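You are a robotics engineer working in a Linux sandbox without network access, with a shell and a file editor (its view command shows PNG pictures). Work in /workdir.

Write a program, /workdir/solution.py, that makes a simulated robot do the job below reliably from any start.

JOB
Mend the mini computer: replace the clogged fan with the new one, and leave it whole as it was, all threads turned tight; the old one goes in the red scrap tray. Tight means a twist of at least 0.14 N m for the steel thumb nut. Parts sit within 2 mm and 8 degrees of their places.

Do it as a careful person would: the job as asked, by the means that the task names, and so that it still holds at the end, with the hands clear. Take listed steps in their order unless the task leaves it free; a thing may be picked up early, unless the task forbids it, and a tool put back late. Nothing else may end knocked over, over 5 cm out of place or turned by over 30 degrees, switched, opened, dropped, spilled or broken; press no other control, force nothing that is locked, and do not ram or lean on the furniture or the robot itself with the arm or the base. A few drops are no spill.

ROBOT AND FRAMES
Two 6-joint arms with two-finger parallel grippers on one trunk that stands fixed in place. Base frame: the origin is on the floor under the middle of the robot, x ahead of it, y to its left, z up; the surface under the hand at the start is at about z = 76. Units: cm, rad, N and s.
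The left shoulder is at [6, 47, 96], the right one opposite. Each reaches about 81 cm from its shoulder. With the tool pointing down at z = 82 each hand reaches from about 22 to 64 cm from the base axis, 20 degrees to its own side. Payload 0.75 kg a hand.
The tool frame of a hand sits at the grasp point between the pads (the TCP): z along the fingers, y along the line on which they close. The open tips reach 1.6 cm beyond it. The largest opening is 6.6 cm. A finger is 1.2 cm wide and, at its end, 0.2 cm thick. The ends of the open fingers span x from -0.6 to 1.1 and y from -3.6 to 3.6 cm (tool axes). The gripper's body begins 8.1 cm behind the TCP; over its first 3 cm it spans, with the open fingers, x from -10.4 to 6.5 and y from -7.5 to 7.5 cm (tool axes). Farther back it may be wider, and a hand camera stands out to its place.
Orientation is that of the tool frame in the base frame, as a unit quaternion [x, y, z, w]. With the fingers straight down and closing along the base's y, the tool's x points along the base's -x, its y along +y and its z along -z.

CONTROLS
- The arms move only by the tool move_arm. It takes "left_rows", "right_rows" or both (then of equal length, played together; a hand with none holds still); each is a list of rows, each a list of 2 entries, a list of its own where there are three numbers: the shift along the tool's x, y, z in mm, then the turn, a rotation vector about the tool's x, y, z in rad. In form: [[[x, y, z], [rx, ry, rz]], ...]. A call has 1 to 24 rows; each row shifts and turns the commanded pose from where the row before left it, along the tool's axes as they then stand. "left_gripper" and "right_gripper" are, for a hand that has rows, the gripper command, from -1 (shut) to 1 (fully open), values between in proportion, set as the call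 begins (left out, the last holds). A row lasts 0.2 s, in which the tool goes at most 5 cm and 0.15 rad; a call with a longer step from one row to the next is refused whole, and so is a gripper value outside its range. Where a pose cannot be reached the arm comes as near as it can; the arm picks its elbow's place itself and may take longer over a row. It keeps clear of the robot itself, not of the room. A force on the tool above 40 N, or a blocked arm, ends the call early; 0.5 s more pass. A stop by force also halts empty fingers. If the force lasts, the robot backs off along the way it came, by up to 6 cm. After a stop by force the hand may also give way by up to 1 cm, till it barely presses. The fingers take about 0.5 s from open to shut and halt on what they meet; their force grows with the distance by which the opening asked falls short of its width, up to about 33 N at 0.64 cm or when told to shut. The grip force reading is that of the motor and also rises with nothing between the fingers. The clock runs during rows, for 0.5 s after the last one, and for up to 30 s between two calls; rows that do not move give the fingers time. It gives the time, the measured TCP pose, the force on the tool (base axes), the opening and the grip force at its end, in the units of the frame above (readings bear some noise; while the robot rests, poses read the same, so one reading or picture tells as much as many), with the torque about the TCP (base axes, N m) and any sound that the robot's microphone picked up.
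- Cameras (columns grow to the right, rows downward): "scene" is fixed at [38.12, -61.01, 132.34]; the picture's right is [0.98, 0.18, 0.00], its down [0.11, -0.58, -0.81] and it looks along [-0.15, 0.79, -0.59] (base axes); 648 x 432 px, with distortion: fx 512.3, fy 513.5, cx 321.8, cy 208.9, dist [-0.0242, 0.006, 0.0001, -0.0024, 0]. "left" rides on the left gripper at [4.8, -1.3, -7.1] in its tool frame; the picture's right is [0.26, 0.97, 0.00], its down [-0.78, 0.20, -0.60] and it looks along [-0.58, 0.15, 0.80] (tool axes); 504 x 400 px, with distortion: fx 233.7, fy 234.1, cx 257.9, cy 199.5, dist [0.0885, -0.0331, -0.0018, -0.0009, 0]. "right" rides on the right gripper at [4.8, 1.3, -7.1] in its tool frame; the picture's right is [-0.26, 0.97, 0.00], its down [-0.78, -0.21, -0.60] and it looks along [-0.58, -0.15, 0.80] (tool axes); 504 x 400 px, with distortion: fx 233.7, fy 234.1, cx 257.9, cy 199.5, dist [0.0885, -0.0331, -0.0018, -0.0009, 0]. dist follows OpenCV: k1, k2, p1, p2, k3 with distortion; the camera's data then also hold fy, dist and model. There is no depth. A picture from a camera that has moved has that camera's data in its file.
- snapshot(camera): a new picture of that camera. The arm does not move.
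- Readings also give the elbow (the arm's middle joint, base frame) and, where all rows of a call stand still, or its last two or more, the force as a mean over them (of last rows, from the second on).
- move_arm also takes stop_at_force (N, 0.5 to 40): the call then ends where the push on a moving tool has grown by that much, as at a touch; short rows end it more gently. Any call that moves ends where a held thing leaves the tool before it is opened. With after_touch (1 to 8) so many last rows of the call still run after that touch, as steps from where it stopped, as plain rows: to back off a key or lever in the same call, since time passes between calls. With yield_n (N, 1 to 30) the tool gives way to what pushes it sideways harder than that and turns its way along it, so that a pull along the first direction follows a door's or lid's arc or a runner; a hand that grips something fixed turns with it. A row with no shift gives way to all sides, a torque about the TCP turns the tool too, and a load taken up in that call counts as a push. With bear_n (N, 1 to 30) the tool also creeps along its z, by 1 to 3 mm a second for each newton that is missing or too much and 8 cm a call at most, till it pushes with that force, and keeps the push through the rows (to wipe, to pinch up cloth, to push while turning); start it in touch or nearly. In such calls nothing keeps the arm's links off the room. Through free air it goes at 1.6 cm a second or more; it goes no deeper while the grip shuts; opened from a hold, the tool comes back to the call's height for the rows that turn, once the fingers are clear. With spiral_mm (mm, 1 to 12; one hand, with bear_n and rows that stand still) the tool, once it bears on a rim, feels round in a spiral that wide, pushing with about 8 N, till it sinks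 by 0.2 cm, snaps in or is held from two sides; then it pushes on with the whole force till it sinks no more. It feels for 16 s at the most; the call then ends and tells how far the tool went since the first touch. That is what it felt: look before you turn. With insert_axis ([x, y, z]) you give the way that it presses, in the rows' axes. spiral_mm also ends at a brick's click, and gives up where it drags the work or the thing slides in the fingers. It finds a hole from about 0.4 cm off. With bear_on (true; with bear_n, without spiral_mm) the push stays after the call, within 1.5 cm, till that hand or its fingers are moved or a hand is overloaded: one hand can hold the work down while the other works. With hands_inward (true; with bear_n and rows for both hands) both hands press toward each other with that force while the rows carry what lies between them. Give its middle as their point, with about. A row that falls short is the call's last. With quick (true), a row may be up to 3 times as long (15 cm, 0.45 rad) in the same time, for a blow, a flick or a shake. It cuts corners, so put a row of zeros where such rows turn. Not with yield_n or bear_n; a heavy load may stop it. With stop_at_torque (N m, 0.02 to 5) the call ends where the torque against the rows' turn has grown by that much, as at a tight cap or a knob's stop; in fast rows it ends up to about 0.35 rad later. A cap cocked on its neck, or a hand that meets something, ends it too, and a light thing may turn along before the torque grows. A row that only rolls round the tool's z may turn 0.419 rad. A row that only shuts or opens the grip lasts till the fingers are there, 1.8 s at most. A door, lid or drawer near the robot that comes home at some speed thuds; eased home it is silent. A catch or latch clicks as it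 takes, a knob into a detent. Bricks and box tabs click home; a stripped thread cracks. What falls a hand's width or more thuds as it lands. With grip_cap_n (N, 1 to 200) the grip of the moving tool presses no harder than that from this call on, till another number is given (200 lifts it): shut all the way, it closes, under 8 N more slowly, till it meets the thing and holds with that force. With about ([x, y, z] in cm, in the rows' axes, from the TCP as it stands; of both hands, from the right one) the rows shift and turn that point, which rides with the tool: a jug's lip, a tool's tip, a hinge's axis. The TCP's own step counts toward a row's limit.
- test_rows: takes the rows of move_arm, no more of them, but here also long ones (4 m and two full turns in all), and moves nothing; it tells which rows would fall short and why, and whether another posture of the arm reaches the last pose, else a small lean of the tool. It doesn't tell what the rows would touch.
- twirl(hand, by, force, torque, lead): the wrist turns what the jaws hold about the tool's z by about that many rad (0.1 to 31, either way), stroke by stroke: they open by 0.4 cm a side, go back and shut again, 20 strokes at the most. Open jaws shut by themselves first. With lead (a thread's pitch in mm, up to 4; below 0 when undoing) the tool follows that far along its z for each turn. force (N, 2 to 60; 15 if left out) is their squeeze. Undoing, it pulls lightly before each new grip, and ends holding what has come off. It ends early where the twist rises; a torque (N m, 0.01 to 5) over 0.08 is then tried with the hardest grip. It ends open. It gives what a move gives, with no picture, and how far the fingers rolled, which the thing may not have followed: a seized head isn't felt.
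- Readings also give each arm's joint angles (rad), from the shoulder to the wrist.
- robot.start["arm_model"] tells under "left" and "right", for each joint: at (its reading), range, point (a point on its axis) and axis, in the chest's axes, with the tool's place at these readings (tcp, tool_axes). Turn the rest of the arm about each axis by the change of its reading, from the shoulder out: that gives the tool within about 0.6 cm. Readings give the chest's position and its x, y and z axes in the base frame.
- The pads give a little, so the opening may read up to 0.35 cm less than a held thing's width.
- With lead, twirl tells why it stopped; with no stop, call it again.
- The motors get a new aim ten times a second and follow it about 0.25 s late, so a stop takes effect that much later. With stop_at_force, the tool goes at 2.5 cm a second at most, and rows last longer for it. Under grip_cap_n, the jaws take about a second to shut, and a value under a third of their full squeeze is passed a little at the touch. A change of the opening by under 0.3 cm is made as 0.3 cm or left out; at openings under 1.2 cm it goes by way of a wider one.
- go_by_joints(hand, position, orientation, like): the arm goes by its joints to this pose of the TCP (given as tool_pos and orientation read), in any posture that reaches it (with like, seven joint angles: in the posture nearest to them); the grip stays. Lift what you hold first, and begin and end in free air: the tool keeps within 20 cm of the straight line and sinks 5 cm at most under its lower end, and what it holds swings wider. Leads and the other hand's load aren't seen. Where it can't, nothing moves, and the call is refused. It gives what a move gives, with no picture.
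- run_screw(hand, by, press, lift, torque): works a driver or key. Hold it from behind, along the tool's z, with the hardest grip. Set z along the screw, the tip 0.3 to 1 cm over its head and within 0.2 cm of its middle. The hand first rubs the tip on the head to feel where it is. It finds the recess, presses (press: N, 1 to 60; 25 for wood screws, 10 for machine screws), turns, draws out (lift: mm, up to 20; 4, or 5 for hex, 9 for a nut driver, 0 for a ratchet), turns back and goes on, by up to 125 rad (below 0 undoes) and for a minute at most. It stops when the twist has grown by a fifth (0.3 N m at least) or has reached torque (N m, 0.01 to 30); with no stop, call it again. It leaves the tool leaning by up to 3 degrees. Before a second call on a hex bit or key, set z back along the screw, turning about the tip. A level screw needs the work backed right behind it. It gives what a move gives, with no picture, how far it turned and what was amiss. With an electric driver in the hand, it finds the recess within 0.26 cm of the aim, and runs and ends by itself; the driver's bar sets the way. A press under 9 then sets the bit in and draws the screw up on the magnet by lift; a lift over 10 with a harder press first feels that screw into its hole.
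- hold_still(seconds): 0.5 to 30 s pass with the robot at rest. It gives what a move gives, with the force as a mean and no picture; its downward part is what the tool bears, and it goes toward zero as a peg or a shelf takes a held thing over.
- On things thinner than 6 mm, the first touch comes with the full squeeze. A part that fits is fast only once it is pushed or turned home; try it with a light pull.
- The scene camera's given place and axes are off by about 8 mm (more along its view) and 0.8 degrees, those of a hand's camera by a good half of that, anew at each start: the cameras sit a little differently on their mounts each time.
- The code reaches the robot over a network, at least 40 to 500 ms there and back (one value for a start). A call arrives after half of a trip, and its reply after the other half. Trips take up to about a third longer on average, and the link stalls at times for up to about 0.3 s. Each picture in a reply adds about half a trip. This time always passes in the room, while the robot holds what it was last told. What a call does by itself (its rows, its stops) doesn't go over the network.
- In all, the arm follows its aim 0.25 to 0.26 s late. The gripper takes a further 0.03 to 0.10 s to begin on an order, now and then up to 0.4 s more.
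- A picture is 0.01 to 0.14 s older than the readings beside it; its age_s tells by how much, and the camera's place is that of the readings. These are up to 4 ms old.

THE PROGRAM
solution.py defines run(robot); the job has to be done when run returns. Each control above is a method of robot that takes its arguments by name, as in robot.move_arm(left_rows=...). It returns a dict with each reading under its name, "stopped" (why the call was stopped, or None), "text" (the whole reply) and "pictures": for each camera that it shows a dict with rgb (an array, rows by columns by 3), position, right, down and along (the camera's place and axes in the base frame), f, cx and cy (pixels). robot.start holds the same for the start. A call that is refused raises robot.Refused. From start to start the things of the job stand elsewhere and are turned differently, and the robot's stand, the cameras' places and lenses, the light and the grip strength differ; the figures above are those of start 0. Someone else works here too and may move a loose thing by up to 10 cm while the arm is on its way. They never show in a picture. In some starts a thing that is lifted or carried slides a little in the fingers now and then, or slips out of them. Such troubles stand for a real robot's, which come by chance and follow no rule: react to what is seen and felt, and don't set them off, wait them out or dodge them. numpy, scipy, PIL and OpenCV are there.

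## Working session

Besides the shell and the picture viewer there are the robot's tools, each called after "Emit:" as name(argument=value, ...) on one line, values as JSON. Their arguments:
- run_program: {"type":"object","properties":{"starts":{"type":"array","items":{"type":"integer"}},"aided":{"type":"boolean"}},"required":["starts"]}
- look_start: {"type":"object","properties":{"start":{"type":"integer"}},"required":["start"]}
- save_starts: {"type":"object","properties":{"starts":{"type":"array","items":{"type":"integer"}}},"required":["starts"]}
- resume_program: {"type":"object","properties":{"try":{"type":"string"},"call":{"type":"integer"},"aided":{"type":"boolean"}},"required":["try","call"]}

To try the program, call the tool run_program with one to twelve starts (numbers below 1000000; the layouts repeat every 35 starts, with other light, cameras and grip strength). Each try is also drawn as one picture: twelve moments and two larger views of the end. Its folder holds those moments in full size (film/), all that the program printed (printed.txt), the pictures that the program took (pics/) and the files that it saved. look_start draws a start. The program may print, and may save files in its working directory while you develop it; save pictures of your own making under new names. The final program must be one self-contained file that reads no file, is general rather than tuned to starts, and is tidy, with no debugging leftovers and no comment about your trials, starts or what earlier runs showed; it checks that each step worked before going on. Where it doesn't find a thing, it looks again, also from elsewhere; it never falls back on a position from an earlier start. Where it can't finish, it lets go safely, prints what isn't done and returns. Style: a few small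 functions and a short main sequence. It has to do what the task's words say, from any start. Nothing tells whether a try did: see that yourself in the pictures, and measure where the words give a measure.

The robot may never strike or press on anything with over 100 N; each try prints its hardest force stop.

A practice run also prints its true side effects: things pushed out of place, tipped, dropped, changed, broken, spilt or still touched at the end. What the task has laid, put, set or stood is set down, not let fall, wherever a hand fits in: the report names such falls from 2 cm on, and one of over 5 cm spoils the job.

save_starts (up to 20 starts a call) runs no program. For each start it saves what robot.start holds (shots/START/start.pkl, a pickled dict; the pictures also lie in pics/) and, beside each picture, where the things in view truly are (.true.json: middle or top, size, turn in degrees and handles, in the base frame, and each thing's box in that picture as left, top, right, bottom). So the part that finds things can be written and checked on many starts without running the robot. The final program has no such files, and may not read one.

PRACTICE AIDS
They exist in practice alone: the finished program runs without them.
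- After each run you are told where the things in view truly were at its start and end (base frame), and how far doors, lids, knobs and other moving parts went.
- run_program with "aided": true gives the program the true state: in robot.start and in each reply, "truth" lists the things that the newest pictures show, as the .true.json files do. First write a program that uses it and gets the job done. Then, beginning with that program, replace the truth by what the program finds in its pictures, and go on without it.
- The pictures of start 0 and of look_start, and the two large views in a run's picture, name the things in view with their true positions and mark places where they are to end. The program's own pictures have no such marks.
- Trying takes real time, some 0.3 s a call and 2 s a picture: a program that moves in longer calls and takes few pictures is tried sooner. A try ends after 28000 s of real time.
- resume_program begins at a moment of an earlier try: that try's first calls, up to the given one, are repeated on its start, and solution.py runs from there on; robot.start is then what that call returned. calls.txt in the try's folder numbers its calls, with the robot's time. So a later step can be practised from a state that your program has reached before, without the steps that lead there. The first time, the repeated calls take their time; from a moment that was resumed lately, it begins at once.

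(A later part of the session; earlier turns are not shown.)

Emit:
run_program(starts=[0,4,18,26], aided=true)

```text
start 0: the program ran to its end; ended at 142 s after 101 calls; force stops 0; side effects: none; picture: runs/006_start0/film.png
truly, at the start (base frame, cm): mini computer case middle [44.2, 10.8, 78.1], turned -102.0 degrees; vented lid middle [44.2, 10.8, 78.9], turned -102.0 degrees; new fan middle [34.3, 5.3, 76.5], turned 152.0 degrees; steel thumb nut middle [45.2, 15.5, 80.0], turned -102.0 degrees; steel thumb nut middle [43.2, 6.2, 80.0], turned -102.0 degrees; clogged fan middle [44.2, 10.8, 77.9], turned -102.0 degrees; red scrap tray top [39.0, -14.7, 76.4], turned -72.0 degrees; red scrap tray middle [39.0, -14.7, 77.1], turned -72.0 degrees; empty white reel middle [53.5, -9.5, 77.2], turned -70.0 degrees; kitchen scale tare button middle [62.4, -2.5, 77.9], slid to -0.0 (shut 0.0, open 0.2); mug middle [63.0, -17.0, 80.7], turned -120.0 degrees; top desk drawer middle [48.5, -1.9, 61.8], slid to 0.0 (shut 0.0, open 36.0); soldering iron middle [66.1, 34.4, 79.9], turned -90.0 degrees; kitchen scale middle [71.0, 3.0, 76.9], turned -90.0 degrees
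truly, at the end (base frame, cm): mini computer case middle [44.2, 10.8, 78.1], turned -102.0 degrees; vented lid middle [44.2, 10.8, 78.9], turned -102.0 degrees; new fan middle [34.3, 5.3, 76.5], turned 152.0 degrees; steel thumb nut middle [45.2, 15.5, 80.0], turned -102.0 degrees; steel thumb nut middle [43.2, 6.2, 80.0], turned -102.0 degrees; clogged fan middle [44.2, 10.8, 77.9], turned -102.0 degrees; red scrap tray top [39.0, -14.7, 76.4], turned -72.0 degrees; empty white reel middle [53.5, -9.5, 77.2], turned -70.0 degrees; kitchen scale tare button middle [62.4, -2.5, 77.9], slid to -0.0 (shut 0.0, open 0.2); red scrap tray middle [39.0, -14.7, 77.1], turned -72.0 degrees; top desk drawer middle [48.5, -1.9, 61.8], slid to 0.0 (shut 0.0, open 36.0); kitchen scale middle [71.0, 3.0, 76.9], turned -90.0 degrees; soldering iron middle [66.1, 34.4, 79.9], turned -90.0 degrees; mug middle [63.0, -17.0, 80.7], turned -120.0 degrees; soldering iron rest middle [66.0, 36.0, 78.3], turned -90.0 degrees; soldering iron lead middle [77.3, 21.6, 76.6]
truly, parts that move: kitchen scale tare button slides from 0 (shut) to 2 (open) mm: -0 at the start, -0 to -0 on the way, -0 at the end; top desk drawer slides from 0 (shut) to 360 (open) mm: 0 at the start, 0 to 0 on the way, 0 at the end
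.2] dq [ -1.   1.   1.  -1.  -2. 574.] eq [ 0.6 -0.6  0.4  0.8 -0.8  3.2] band [[-2, -38, -3, -1, -2, -4], [4, 9, 7, 2, -2, 2]]
 104.7 left to [44.2 10.8 86. ] err mm [ 0.  -0.3  0.7] dq [ -0.   1.  -0.  -1.   0. 627.] eq [ 0.5 -0.6 -1.2 -0.3  1.1 -4.2] band [[-2, -38, -3, 0, -2, -4], [4, 9, 7, 2, -2, 5]]
 107.8 left to [44.2 10.8 86. ] err mm [0.1 0.1 0.7] dq [  -1.    1.    1.    1.   -1. -626.] eq [ 0.6 -0.6 -1.2 -2.2  2.2  0.1] band [[-2, -38, -3, 0, -2, -4], [4, 9, 8, 2, -2, 5]]
 111.8 left to [44.2 10.8 86. ] err mm [-0.6 -0.1  0.2] dq [   -1.     1.     1.     2.    -1. -1070.] eq [ 0.6 -0.8  0.7  0.8  1.3  1. ] band [[-2, -38, -3, 0, -3, -5], [4, 9, 7, 2, -2, 5]]
 114.9 left to [44.2 10.8 86. ] err mm [-0.  -0.3 -0.5] dq [  -1.    1.   -1.   -1.   -1. -501.] eq [ 0.6  2.1 -2.1 -0.4  0.9 -2.2] band [[-2, -38, -2, 0, -3, -3], [4, 8, 7, 2, -2, 5]]
 117.8 left to [44.2 10.8 86. ] err mm [-0.8  0.3  0.5] dq [  -1.   -2.    2.    0.   -1. -498.] eq [ 0.6 -4.1  5.7 -0.  -2.4  0.6] band [[-2, -35, -2, 0, -3, -4], [4, 8, 3, 2, -2, 5]]
 120.8 left to [44.2 10.8 86. ] err mm [ 0.2  0.2 -0.1] dq [  -1.    4.   -6.   -0.    2. -500.] eq [ 0.5  2.  -3.4 -2.7  3.8  1.9] band [[-2, -35, 1, 0, -3, -5], [4, 7, 3, 2, -4, 5]]
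 124.0 left to [44.2 10.8 86. ] err mm [-0.5  0.3  0.5] dq [  -0.   -2.    3.    2.   -4. -572.] eq [ 0.4 -4.1  5.7 -0.8 -3.5 -2. ] band [[-2, -32, 1, 0, 0, -3], [4, 7, -1, 2, -4, 5]]
 128.0 left to [44.2 10.8 86. ] err mm [ 0.1 -0.1 -0.6] dq [  -1.    4.   -6.    2.    4. 1072.] eq [ 0.6  0.5  1.1 -1.6 -2.4  0.6] band [[-2, -32, 0, 0, 0, -3], [4, 6, -1, 3, -3, 5]]
 130.9 left to [44.2 10.8 86. ] err mm [ 0.4 -0.3 -0.1] dq [ -1.  -1.  -1.   2.   2. 499.] eq [ 0.6  0.6 -0.6 -2.  -2.2  3.9] band [[-2, -32, 1, 0, 0, -3], [4, 6, -1, 4, -1, 2]]
 133.5 left to [44.2 10.8 88. ] err mm [-1.1  0.3 -3.1] dq [ -1. -23. -29.   2.  53.  -4.] eq [ 0.6  1.1  8.8  1.1 -7.4 -2.3] band [[-2, -33, -5, 0, 0, -2], [4, 6, -1, 3, 4, 2]]
 135.8 left to [44.2 10.8 86. ] err mm [ 1.3 -1.2  2.6] dq [ -1.  21.  21.  -1. -44.   2.] eq [  0.6   2.1 -12.9  -2.    8.6  -2.2] band [[-2, -33, -5, 1, -6, -2], [4, 5, 8, 3, 4, 3]]
 138.3 left to [44.2 10.8 84.5] err mm [ 0.2 -0.9  0.8] dq [ -1.  17.  31.   2. -45.   2.] eq [ 0.6  0.3 -3.4  1.1  0.9  2.4] band [[-2, -33, -5, 1, -6, -2], [4, 5, 10, 3, 4, 2]]
 140.6 left to [44.2 10.8 86. ] err mm [-0.2 -0.1 -2.1] dq [ -1. -19. -15.  -1.  36.  -2.] eq [ 0.6  5.2 -2.1 -0.4  0.9  2.4] band [[-2, -37, -4, 2, -6, -4], [4, 5, 10, 3, 3, 2]]

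start 4: the program ran to its end; ended at 95 s after 101 calls; force stops 0; side effects: none; picture: runs/006_start4/film.png
truly, at the start (base frame, cm): mini computer case middle [40.5, 13.7, 78.1], turned -92.0 degrees; vented lid middle [40.5, 13.7, 78.9], turned -92.0 degrees; new fan middle [32.5, 1.0, 76.5], turned 70.0 degrees; steel thumb nut middle [40.7, 18.5, 80.0], turned -92.0 degrees; steel thumb nut middle [40.4, 8.9, 80.0], turned -92.0 degrees; red scrap tray top [35.1, -15.8, 76.4], turned -61.0 degrees; red scrap tray middle [35.1, -15.8, 77.1], turned -61.0 degrees; empty white reel middle [48.5, -14.5, 77.2], turned -70.0 degrees; kitchen scale tare button middle [57.4, -7.5, 77.9], slid to -0.0 (shut 0.0, open 0.2); soldering iron middle [61.1, 29.5, 79.9], turned -90.0 degrees; green practice board middle [54.5, 41.5, 77.4], turned -90.0 degrees; mug middle [58.0, -22.0, 80.7], turned -120.0 degrees; steel board holder middle [54.5, 41.5, 76.7], turned -90.0 degrees; soldering iron rest middle [61.0, 31.0, 78.3], turned -90.0 degrees; kitchen scale middle [66.0, -2.0, 76.9], turned -90.0 degrees; lid middle [72.0, -23.0, 97.0], turned -70.0 degrees
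truly, at the end (base frame, cm): mini computer case middle [40.5, 13.7, 78.1], turned -92.0 degrees; vented lid middle [40.5, 13.7, 78.9], turned -92.0 degrees; new fan middle [32.5, 1.0, 76.5], turned 70.0 degrees; steel thumb nut middle [40.7, 18.5, 80.0], turned -92.0 degrees; steel thumb nut middle [40.4, 8.9, 80.0], turned -92.0 degrees; clogged fan middle [40.5, 13.7, 77.9], turned -92.0 degrees; red scrap tray top [35.1, -15.8, 76.4], turned -61.0 degrees; soldering iron middle [61.1, 29.5, 79.9], turned -90.0 degrees; red scrap tray middle [35.1, -15.8, 77.1], turned -61.0 degrees; soldering iron rest middle [61.0, 31.0, 78.3], turned -90.0 degrees; kitchen scale tare button middle [57.4, -7.5, 77.9], slid to -0.0 (shut 0.0, open 0.2); empty white reel middle [48.5, -14.5, 77.2], turned -70.0 degrees; kitchen scale middle [66.0, -2.0, 76.9], turned -90.0 degrees; green practice board middle [54.5, 41.5, 77.4], turned -90.0 degrees; steel board holder middle [54.5, 41.5, 76.7], turned -90.0 degrees; soldering iron lead middle [72.3, 16.6, 76.6]
truly, parts that move: kitchen scale tare button slides from 0 (shut) to 2 (open) mm: -0 at the start, -0 to -0 on the way, -0 at the end
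 [  2.  -4.   1.   2.  -3. 568.] eq [-1.8  3.9 -1.4  0.9  1.2 -4.8] band [[-2, -31, -8, 3, -2, -5], [0, 8, 9, 2, -6, 4]]
  69.5 left to [40.5 13.7 86. ] err mm [ 0.  -1.1  1.4] dq [  2.  -4.   2.  -1.  -2. 635.] eq [ 1.1 -3.7  1.5  1.4 -4.6  2.9] band [[-2, -28, -8, 3, 1, -5], [-1, 8, 7, 2, -6, 2]]
  71.8 left to [40.5 13.7 86. ] err mm [ 0.8 -0.7  1.2] dq [  -1.    4.   -2.   -1.    5. -633.] eq [ 1.3  0.8 -6.  -3.7  4.2  4.4] band [[-2, -28, -3, 5, 1, -8], [-1, 7, 7, 2, -10, 2]]
  74.9 left to [40.5 13.7 86. ] err mm [ 0.3  1.  -0. ] dq [   -1.    -0.     5.     4.    -3. -1075.] eq [-1.7  0.3 -0.5 -0.8  3.1  2.3] band [[-1, -28, -3, 5, -1, -10], [-1, 7, 8, 2, -10, 2]]
  77.0 left to [40.5 13.7 86. ] err mm [ 0.3  1.4 -0. ] dq [   2.   -0.    0.    1.   -3. -502.] eq [-1.7  0.1 -0.1 -2.1  4.1 -2.5] band [[-1, -28, -3, 5, -3, -8], [0, 7, 8, 2, -10, 2]]
  79.0 left to [40.5 13.7 86. ] err mm [1.3 0.5 0.7] dq [   2.    0.   -0.    2.   -4. -497.] eq [-1.9 -1.6  0.2 -1.7 -2.4 -4.5] band [[-1, -28, -3, 5, -1, -5], [1, 7, 8, 3, -10, 2]]
  81.1 left to [40.5 13.7 86. ] err mm [ 0.2 -0.6  0.7] dq [   2.    2.   -0.    1.    2. -495.] eq [ 1.  -1.6  0.2 -1.3 -2.4  2.8] band [[-1, -28, -3, 5, -1, -7], [0, 7, 8, 4, -8, 2]]
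  83.4 left to [40.5 13.7 86. ] err mm [-0.5  0.2 -1.5] dq [  -1.    1.    0.    1.    2. -572.] eq [ 0.8  3.1 -0.  -0.8  1.   1.8] band [[-1, -28, -3, 5, -1, -8], [0, 5, 8, 4, -9, 2]]
  86.5 left to [40.5 13.7 86. ] err mm [ 0.1 -1.2  0.7] dq [  -1.   -3.   -0.    2.   -1. 1068.] eq [ 1.2 -1.6  0.2  1.4 -3.9  0.1] band [[-2, -26, -3, 5, -1, -8], [0, 5, 8, 2, -9, 2]]
  88.5 left to [40.5 13.7 86. ] err mm [-0.1 -0.7 -0. ] dq [ -1.   1.   0.  -1.   4. 500.] eq [ 1.3  0.1 -0.1 -0.6 -2.1  3.6] band [[-3, -26, -3, 6, -1, -8], [0, 5, 8, 2, -8, -1]]
  90.2 left to [40.5 13.7 88. ] err mm [-0.  -0.3 -3.1] dq [ -1. -27. -25.   1.  54.  -4.] eq [ 1.3  4.3  3.7 -2.1 -8.5 -2.6] band [[-4, -29, -6, 6, -1, -6], [0, 5, 8, 2, -2, -1]]
  91.6 left to [40.5 13.7 86. ] err mm [-0.6 -0.6  2.2] dq [ -1.  23.  22.   2. -44.   3.] eq [ 1.3 -4.5 -0.1  1.   2.5  3.6] band [[-5, -29, -6, 6, -3, -6], [0, 8, 8, 2, -2, -3]]
  93.1 left to [40.5 13.7 84.5] err mm [0.2 0.8 1.9] dq [ -1.  27.  16.  -1. -41.  -4.] eq [-1.7 -5.4  2.5  1.   0.8  0.5] band [[-3, -29, -6, 5, -4, -7], [0, 12, 6, 2, -2, -3]]
  94.6 left to [40.5 13.7 86. ] err mm [0.3 1.  0.3] dq [  2. -17. -18.  -1.  37.  -1.] eq [-1.7 -1.4  1.4 -0.6  1.  -1. ] band [[-3, -28, -7, 5, -4, -7], [1, 12, 6, 2, -3, -3]]

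start 18: the program ran to its end; ended at 99 s after 101 calls; force stops 0; side effects: none; picture: runs/006_start18/film.png
truly, at the start (base frame, cm): mini computer case middle [44.4, 10.7, 78.1], turned -96.0 degrees; vented lid middle [44.4, 10.7, 78.9], turned -96.0 degrees; new fan middle [35.2, 12.0, 76.5], turned -145.0 degrees; steel thumb nut middle [44.9, 15.5, 80.0], turned -96.0 degrees; steel thumb nut middle [43.9, 6.0, 80.0], turned -96.0 degrees; clogged fan middle [44.4, 10.7, 77.9], turned -96.0 degrees; red scrap tray top [38.1, -6.5, 76.4], turned 166.0 degrees; red scrap tray middle [38.1, -6.5, 77.1], turned 166.0 degrees; empty white reel middle [53.5, -4.5, 77.2], turned -70.0 degrees; mug middle [63.0, -12.0, 80.7], turned -120.0 degrees; kitchen scale tare button middle [62.4, 2.5, 77.9], slid to -0.0 (shut 0.0, open 0.2); lid middle [77.0, -13.0, 97.0], turned -70.0 degrees; top desk drawer middle [48.5, 3.1, 61.8], slid to 0.0 (shut 0.0, open 36.0)
truly, at the end (base frame, cm): mini computer case middle [44.4, 10.7, 78.1], turned -96.0 degrees; vented lid middle [44.4, 10.7, 78.9], turned -96.0 degrees; new fan middle [35.2, 12.0, 76.5], turned -145.0 degrees; steel thumb nut middle [44.9, 15.5, 80.0], turned -96.0 degrees; steel thumb nut middle [43.9, 6.0, 80.0], turned -96.0 degrees; clogged fan middle [44.4, 10.7, 77.9], turned -96.0 degrees; red scrap tray top [38.1, -6.5, 76.4], turned 166.0 degrees; empty white reel middle [53.5, -4.5, 77.2], turned -70.0 degrees; red scrap tray middle [38.1, -6.5, 77.1], turned 166.0 degrees; kitchen scale tare button middle [62.4, 2.5, 77.9], slid to -0.0 (shut 0.0, open 0.2); top desk drawer middle [48.5, 3.1, 61.8], slid to 0.0 (shut 0.0, open 36.0); kitchen scale middle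 [71.0, 8.0, 76.9], turned -90.0 degrees; mug middle [63.0, -12.0, 80.7], turned -120.0 degrees; soldering iron middle [66.1, 39.5, 79.9], turned -90.0 degrees; soldering iron lead middle [77.3, 26.6, 76.6]; soldering iron rest middle [66.0, 41.0, 78.3], turned -90.0 degrees
truly, parts that move: kitchen scale tare button slides from 0 (shut) to 2 (open) mm: -0 at the start, -0 to -0 on the way, -0 at the end; top desk drawer slides from 0 (shut) to 360 (open) mm: 0 at the start, 0 to 0 on the way, 0 at the end; soldering switch slides from 0 (shut) to 12 (open) mm: 0 at the start, 0 to 0 on the way, 0 at the end
2.   2.  -1.  -1.  -3. 572.] eq [-1.  -1.5  1.2 -0.7 -2.   2.9] band [[-4, -34, -1, -3, -2, -2], [1, 5, 6, 0, -6, 3]]
  72.6 left to [44.4 10.7 86. ] err mm [ 1.4 -0.1  0.5] dq [  1.   1.  -1.   0.   2. 627.] eq [-1.  -1.5  1.  -1.8 -6.3  0.1] band [[-4, -34, -2, -3, -2, -2], [1, 6, 6, 0, -2, 2]]
  75.0 left to [44.4 10.7 86. ] err mm [-0.1  0.6 -0.3] dq [   1.    2.   -1.    2.    7. -630.] eq [-1.   1.5 -1.9  0.8  4.1  2.9] band [[-4, -34, 0, -3, -2, -4], [2, 5, 6, -1, -4, 2]]
  78.1 left to [44.4 10.7 86. ] err mm [-1.  -0.8  0. ] dq [    1.    -1.     1.    -1.    -3. -1073.] eq [ 2.1 -1.8  3.1  0.8 -3.1 -0.9] band [[-4, -33, 0, -3, 1, -3], [1, 5, 4, -1, -4, 2]]
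  80.3 left to [44.4 10.7 86. ] err mm [0.  0.8 0.5] dq [  -2.    2.   -3.   -1.    3. -499.] eq [-1.  -1.9  1.8 -0.5  1.2  5. ] band [[-3, -33, -2, -3, 1, -7], [1, 6, 4, -1, -6, 2]]
  82.4 left to [44.4 10.7 86. ] err mm [0.2 0.6 1.4] dq [   1.    2.   -2.    0.   -1. -505.] eq [-1.  -1.9 -1.2 -0.1  4.  -1.3] band [[-3, -33, -1, -3, -2, -6], [1, 7, 4, -1, -6, 2]]
  84.6 left to [44.4 10.7 86. ] err mm [0.4 0.4 1.4] dq [   1.    2.    1.   -0.   -4. -498.] eq [-1.1 -1.9 -1.2  0.3  2.6 -3.1] band [[-3, -33, -1, -3, -4, -3], [2, 9, 5, -1, -6, 2]]
  86.9 left to [44.4 10.7 86. ] err mm [ 0.5  0.2 -1. ] dq [   1.    2.    1.   -1.   -3. -567.] eq [-1.2  4.3 -4.3  0.7  2.9 -2.4] band [[-3, -33, -1, -3, -5, -2], [3, 5, 7, -1, -6, 2]]
  90.1 left to [44.4 10.7 86. ] err mm [-0.4 -1.1 -0.7] dq [   1.   -4.    4.    0.   -3. 1072.] eq [ 2.   1.1  0.4 -0.1 -3.6 -1.3] band [[-3, -33, -1, -3, -3, -2], [1, 5, 7, -1, -6, 3]]
  92.2 left to [44.4 10.7 86. ] err mm [ 1.   0.3 -0.7] dq [ -2.  -1.  -0.   0.   3. 501.] eq [-1.   1.2  0.3 -2.  -3.4  2. ] band [[-2, -34, -1, -3, -3, -2], [1, 5, 7, -1, -3, 2]]
  94.0 left to [44.4 10.7 88. ] err mm [ 0.4  0.8 -2.7] dq [  1. -23. -30.   2.  55.  -2.] eq [-1.   1.4  6.9 -2.  -8.7  2. ] band [[-2, -35, -6, -3, -3, -3], [2, 5, 7, 0, 3, 2]]
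  95.5 left to [44.4 10.7 86. ] err mm [ 0.1 -1.4  3.1] dq [  1.  20.  23.   2. -43.  -2.] eq [ 2.1 -3.4 -4.3 -0.5  2.7 -2.6] band [[-2, -35, -6, -3, -4, -1], [0, 8, 10, 0, 3, 2]]
  97.0 left to [44.4 10.7 84.5] err mm [-0.9 -0.6  1.4] dq [ -2.  22.  23.   0. -40.   3.] eq [ 2.1 -1.9 -1.2 -0.5  4.2  2. ] band [[-4, -35, -6, -3, -7, -1], [0, 9, 11, 0, 3, 1]]
  98.6 left to [44.4 10.7 86. ] err mm [ 1.1 -0.2 -1. ] dq [ -2. -17. -17.   0.  33.  -2.] eq [-1.   4.3 -4.3 -0.5 -0.4 -1.1] band [[-3, -38, -3, -3, -7, -1], [0, 9, 11, 0, 3, 1]]

start 26: the program ran to its end; ended at 111 s after 101 calls; force stops 0; side effects: none; picture: runs/006_start26/film.png
truly, at the start (base frame, cm): mini computer case middle [37.8, 13.3, 78.1], turned -123.0 degrees; vented lid middle [37.8, 13.3, 78.9], turned -123.0 degrees; new fan middle [42.4, -5.5, 76.5], turned 20.0 degrees; steel thumb nut middle [40.5, 17.3, 80.0], turned -123.0 degrees; steel thumb nut middle [35.2, 9.3, 80.0], turned -123.0 degrees; clogged fan middle [37.8, 13.3, 77.9], turned -123.0 degrees; red scrap tray top [35.5, -19.5, 76.4], turned -98.0 degrees; soldering iron middle [61.1, 29.4, 79.9], turned -90.0 degrees; green practice board middle [54.5, 41.5, 77.4], turned -90.0 degrees; steel board holder middle [54.5, 41.5, 76.7], turned -90.0 degrees; red scrap tray middle [35.5, -19.5, 77.1], turned -98.0 degrees; soldering iron rest middle [61.0, 31.0, 78.3], turned -90.0 degrees; empty white reel middle [48.5, -14.5, 77.2], turned -70.0 degrees; kitchen scale tare button middle [57.4, -7.5, 77.9], slid to -0.0 (shut 0.0, open 0.2); white battery charger middle [67.0, 46.5, 77.7], turned -88.0 degrees; mug middle [58.0, -22.0, 80.7], turned -120.0 degrees
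truly, at the end (base frame, cm): mini computer case middle [37.8, 13.3, 78.1], turned -123.0 degrees; vented lid middle [37.8, 13.3, 78.9], turned -123.0 degrees; new fan middle [42.4, -5.5, 76.5], turned 20.0 degrees; steel thumb nut middle [40.5, 17.3, 80.0], turned -123.0 degrees; steel thumb nut middle [35.2, 9.3, 80.0], turned -123.0 degrees; clogged fan middle [37.8, 13.3, 77.9], turned -123.0 degrees; red scrap tray top [35.5, -19.5, 76.4], turned -98.0 degrees; red scrap tray middle [35.5, -19.5, 77.1], turned -98.0 degrees; soldering iron middle [61.1, 29.4, 79.9], turned -90.0 degrees; kitchen scale tare button middle [57.4, -7.5, 77.9], slid to -0.0 (shut 0.0, open 0.2); empty white reel middle [48.5, -14.5, 77.2], turned -70.0 degrees; soldering iron rest middle [61.0, 31.0, 78.3], turned -90.0 degrees; kitchen scale middle [66.0, -2.0, 76.9], turned -90.0 degrees; mug middle [58.0, -22.0, 80.7], turned -120.0 degrees; soldering iron lead middle [72.3, 16.6, 76.6]; soldering switch middle [79.9, 21.5, 82.6], slid to 0.0 (shut 0.0, open 1.2)
truly, parts that move: kitchen scale tare button slides from 0 (shut) to 2 (open) mm: -0 at the start, -0 to -0 on the way, -0 at the end; top desk drawer slides from 0 (shut) to 360 (open) mm: 0 at the start, 0 to 0 on the way, 0 at the end; soldering switch slides from 0 (shut) to 12 (open) mm: 0 at the start, 0 to 0 on the way, 0 at the end
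 dq [  0.  -1.  -3.  -1.   2. 571.] eq [-0.   0.6  0.1  2.2 -0.4 -1.9] band [[-1, -33, -1, 4, -3, 3], [3, 6, 11, 5, -3, -1]]
  81.4 left to [37.8 13.3 86. ] err mm [-0.5 -0.1 -0.7] dq [  0.  -1.   0.  -3.  -0. 632.] eq [-0.1  0.7  1.5  2.5 -1.5 -1.5] band [[-1, -33, -1, 3, -3, 3], [3, 6, 11, 5, -3, 0]]
  84.0 left to [37.8 13.3 86. ] err mm [ 0.3 -0.1 -0. ] dq [   0.   -1.   -2.   -2.    2. -629.] eq [-0.  -0.9  1.6 -0.9 -3.5  5.8] band [[-1, -33, -2, 3, -3, -1], [3, 6, 11, 5, 0, 0]]
  87.4 left to [37.8 13.3 86. ] err mm [-0.   0.2 -0.3] dq [    0.     1.    -2.     1.     4. -1076.] eq [-0.1  0.5  0.3 -0.6  0.2  1.8] band [[-1, -33, -2, 3, -3, -3], [3, 5, 11, 5, 0, 0]]
  89.9 left to [37.8 13.3 86. ] err mm [-0.6 -0.1  0.4] dq [   0.   -0.   -0.    0.   -0. -502.] eq [-0.1 -1.1  0.4  2.9  1.6 -1.5] band [[-1, -33, -2, 3, -3, -1], [3, 5, 11, 5, 0, 0]]
  92.3 left to [37.8 13.3 86. ] err mm [-0.1  0.6 -0. ] dq [   0.    1.   -0.   -3.   -2. -498.] eq [-0.2 -1.   1.9 -1.3  0.1  4.3] band [[-1, -33, -2, 4, -3, -4], [3, 6, 11, 5, 0, 0]]
  94.8 left to [37.8 13.3 86. ] err mm [-0.5  0.5 -0.7] dq [   0.    1.   -2.    1.   -0. -504.] eq [-0.2  0.5  1.8  0.6  0.3 -0.6] band [[-1, -33, -3, 4, -3, -4], [3, 6, 11, 5, 0, 0]]
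  97.4 left to [37.8 13.3 86. ] err mm [-0.1  0.   0.4] dq [   0.   -1.   -2.   -1.   -1. -569.] eq [-0.2 -0.9  0.1  0.9  0.7  6.2] band [[-1, -33, -3, 4, -3, -8], [3, 6, 11, 5, 0, 0]]
 101.0 left to [37.8 13.3 86. ] err mm [ 0.3  0.2 -0. ] dq [   0.    1.   -0.   -0.   -0. 1063.] eq [-0.2 -1.   1.9 -1.3 -3.   2.7] band [[-1, -33, -3, 4, -3, -8], [3, 6, 11, 5, 0, -2]]
 103.4 left to [37.8 13.3 86. ] err mm [-0.5  0.2 -0.3] dq [  0.   1.  -2.   2.   3. 497.] eq [-0.1  0.5  0.4  1.3  1.6 -1.5] band [[-1, -33, -2, 4, -3, -8], [3, 6, 11, 4, -1, -1]]
 105.4 left to [37.8 13.3 88. ] err mm [-0.7  0.5 -0. ] dq [  0. -29. -25.  -1.  52.   2.] eq [-0.1 -3.   5.   1.3 -2.7 -1.6] band [[-1, -31, -6, 3, -3, -8], [3, 6, 11, 4, 0, 0]]
 107.4 left to [37.8 13.3 86. ] err mm [-1.   0.8 -1.1] dq [  0.  32.  20.  -1. -51.   2.] eq [-0.1  0.5  3.4  1.3  0.  -3.1] band [[-1, -31, -6, 3, -3, -8], [3, 5, 8, 4, 0, 3]]
 109.2 left to [37.8 13.3 84.5] err mm [-0.   0.2  1.4] dq [  0.  23.  12.  -1. -39.   3.] eq [-0.1 -3.1  0.3 -0.2  2.2  1.5] band [[-1, -31, -6, 3, -4, -8], [3, 8, 8, 4, 0, 2]]
 111.0 left to [37.8 13.3 86. ] err mm [-0.4  0.2  1. ] dq [  0. -20. -16.   0.  37.  -2.] eq [-0.1 -4.1  3.4  1.3 -1.5 -6.1] band [[-1, -28, -8, 3, -4, -4], [3, 8, 8, 4, 2, 2]]
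```

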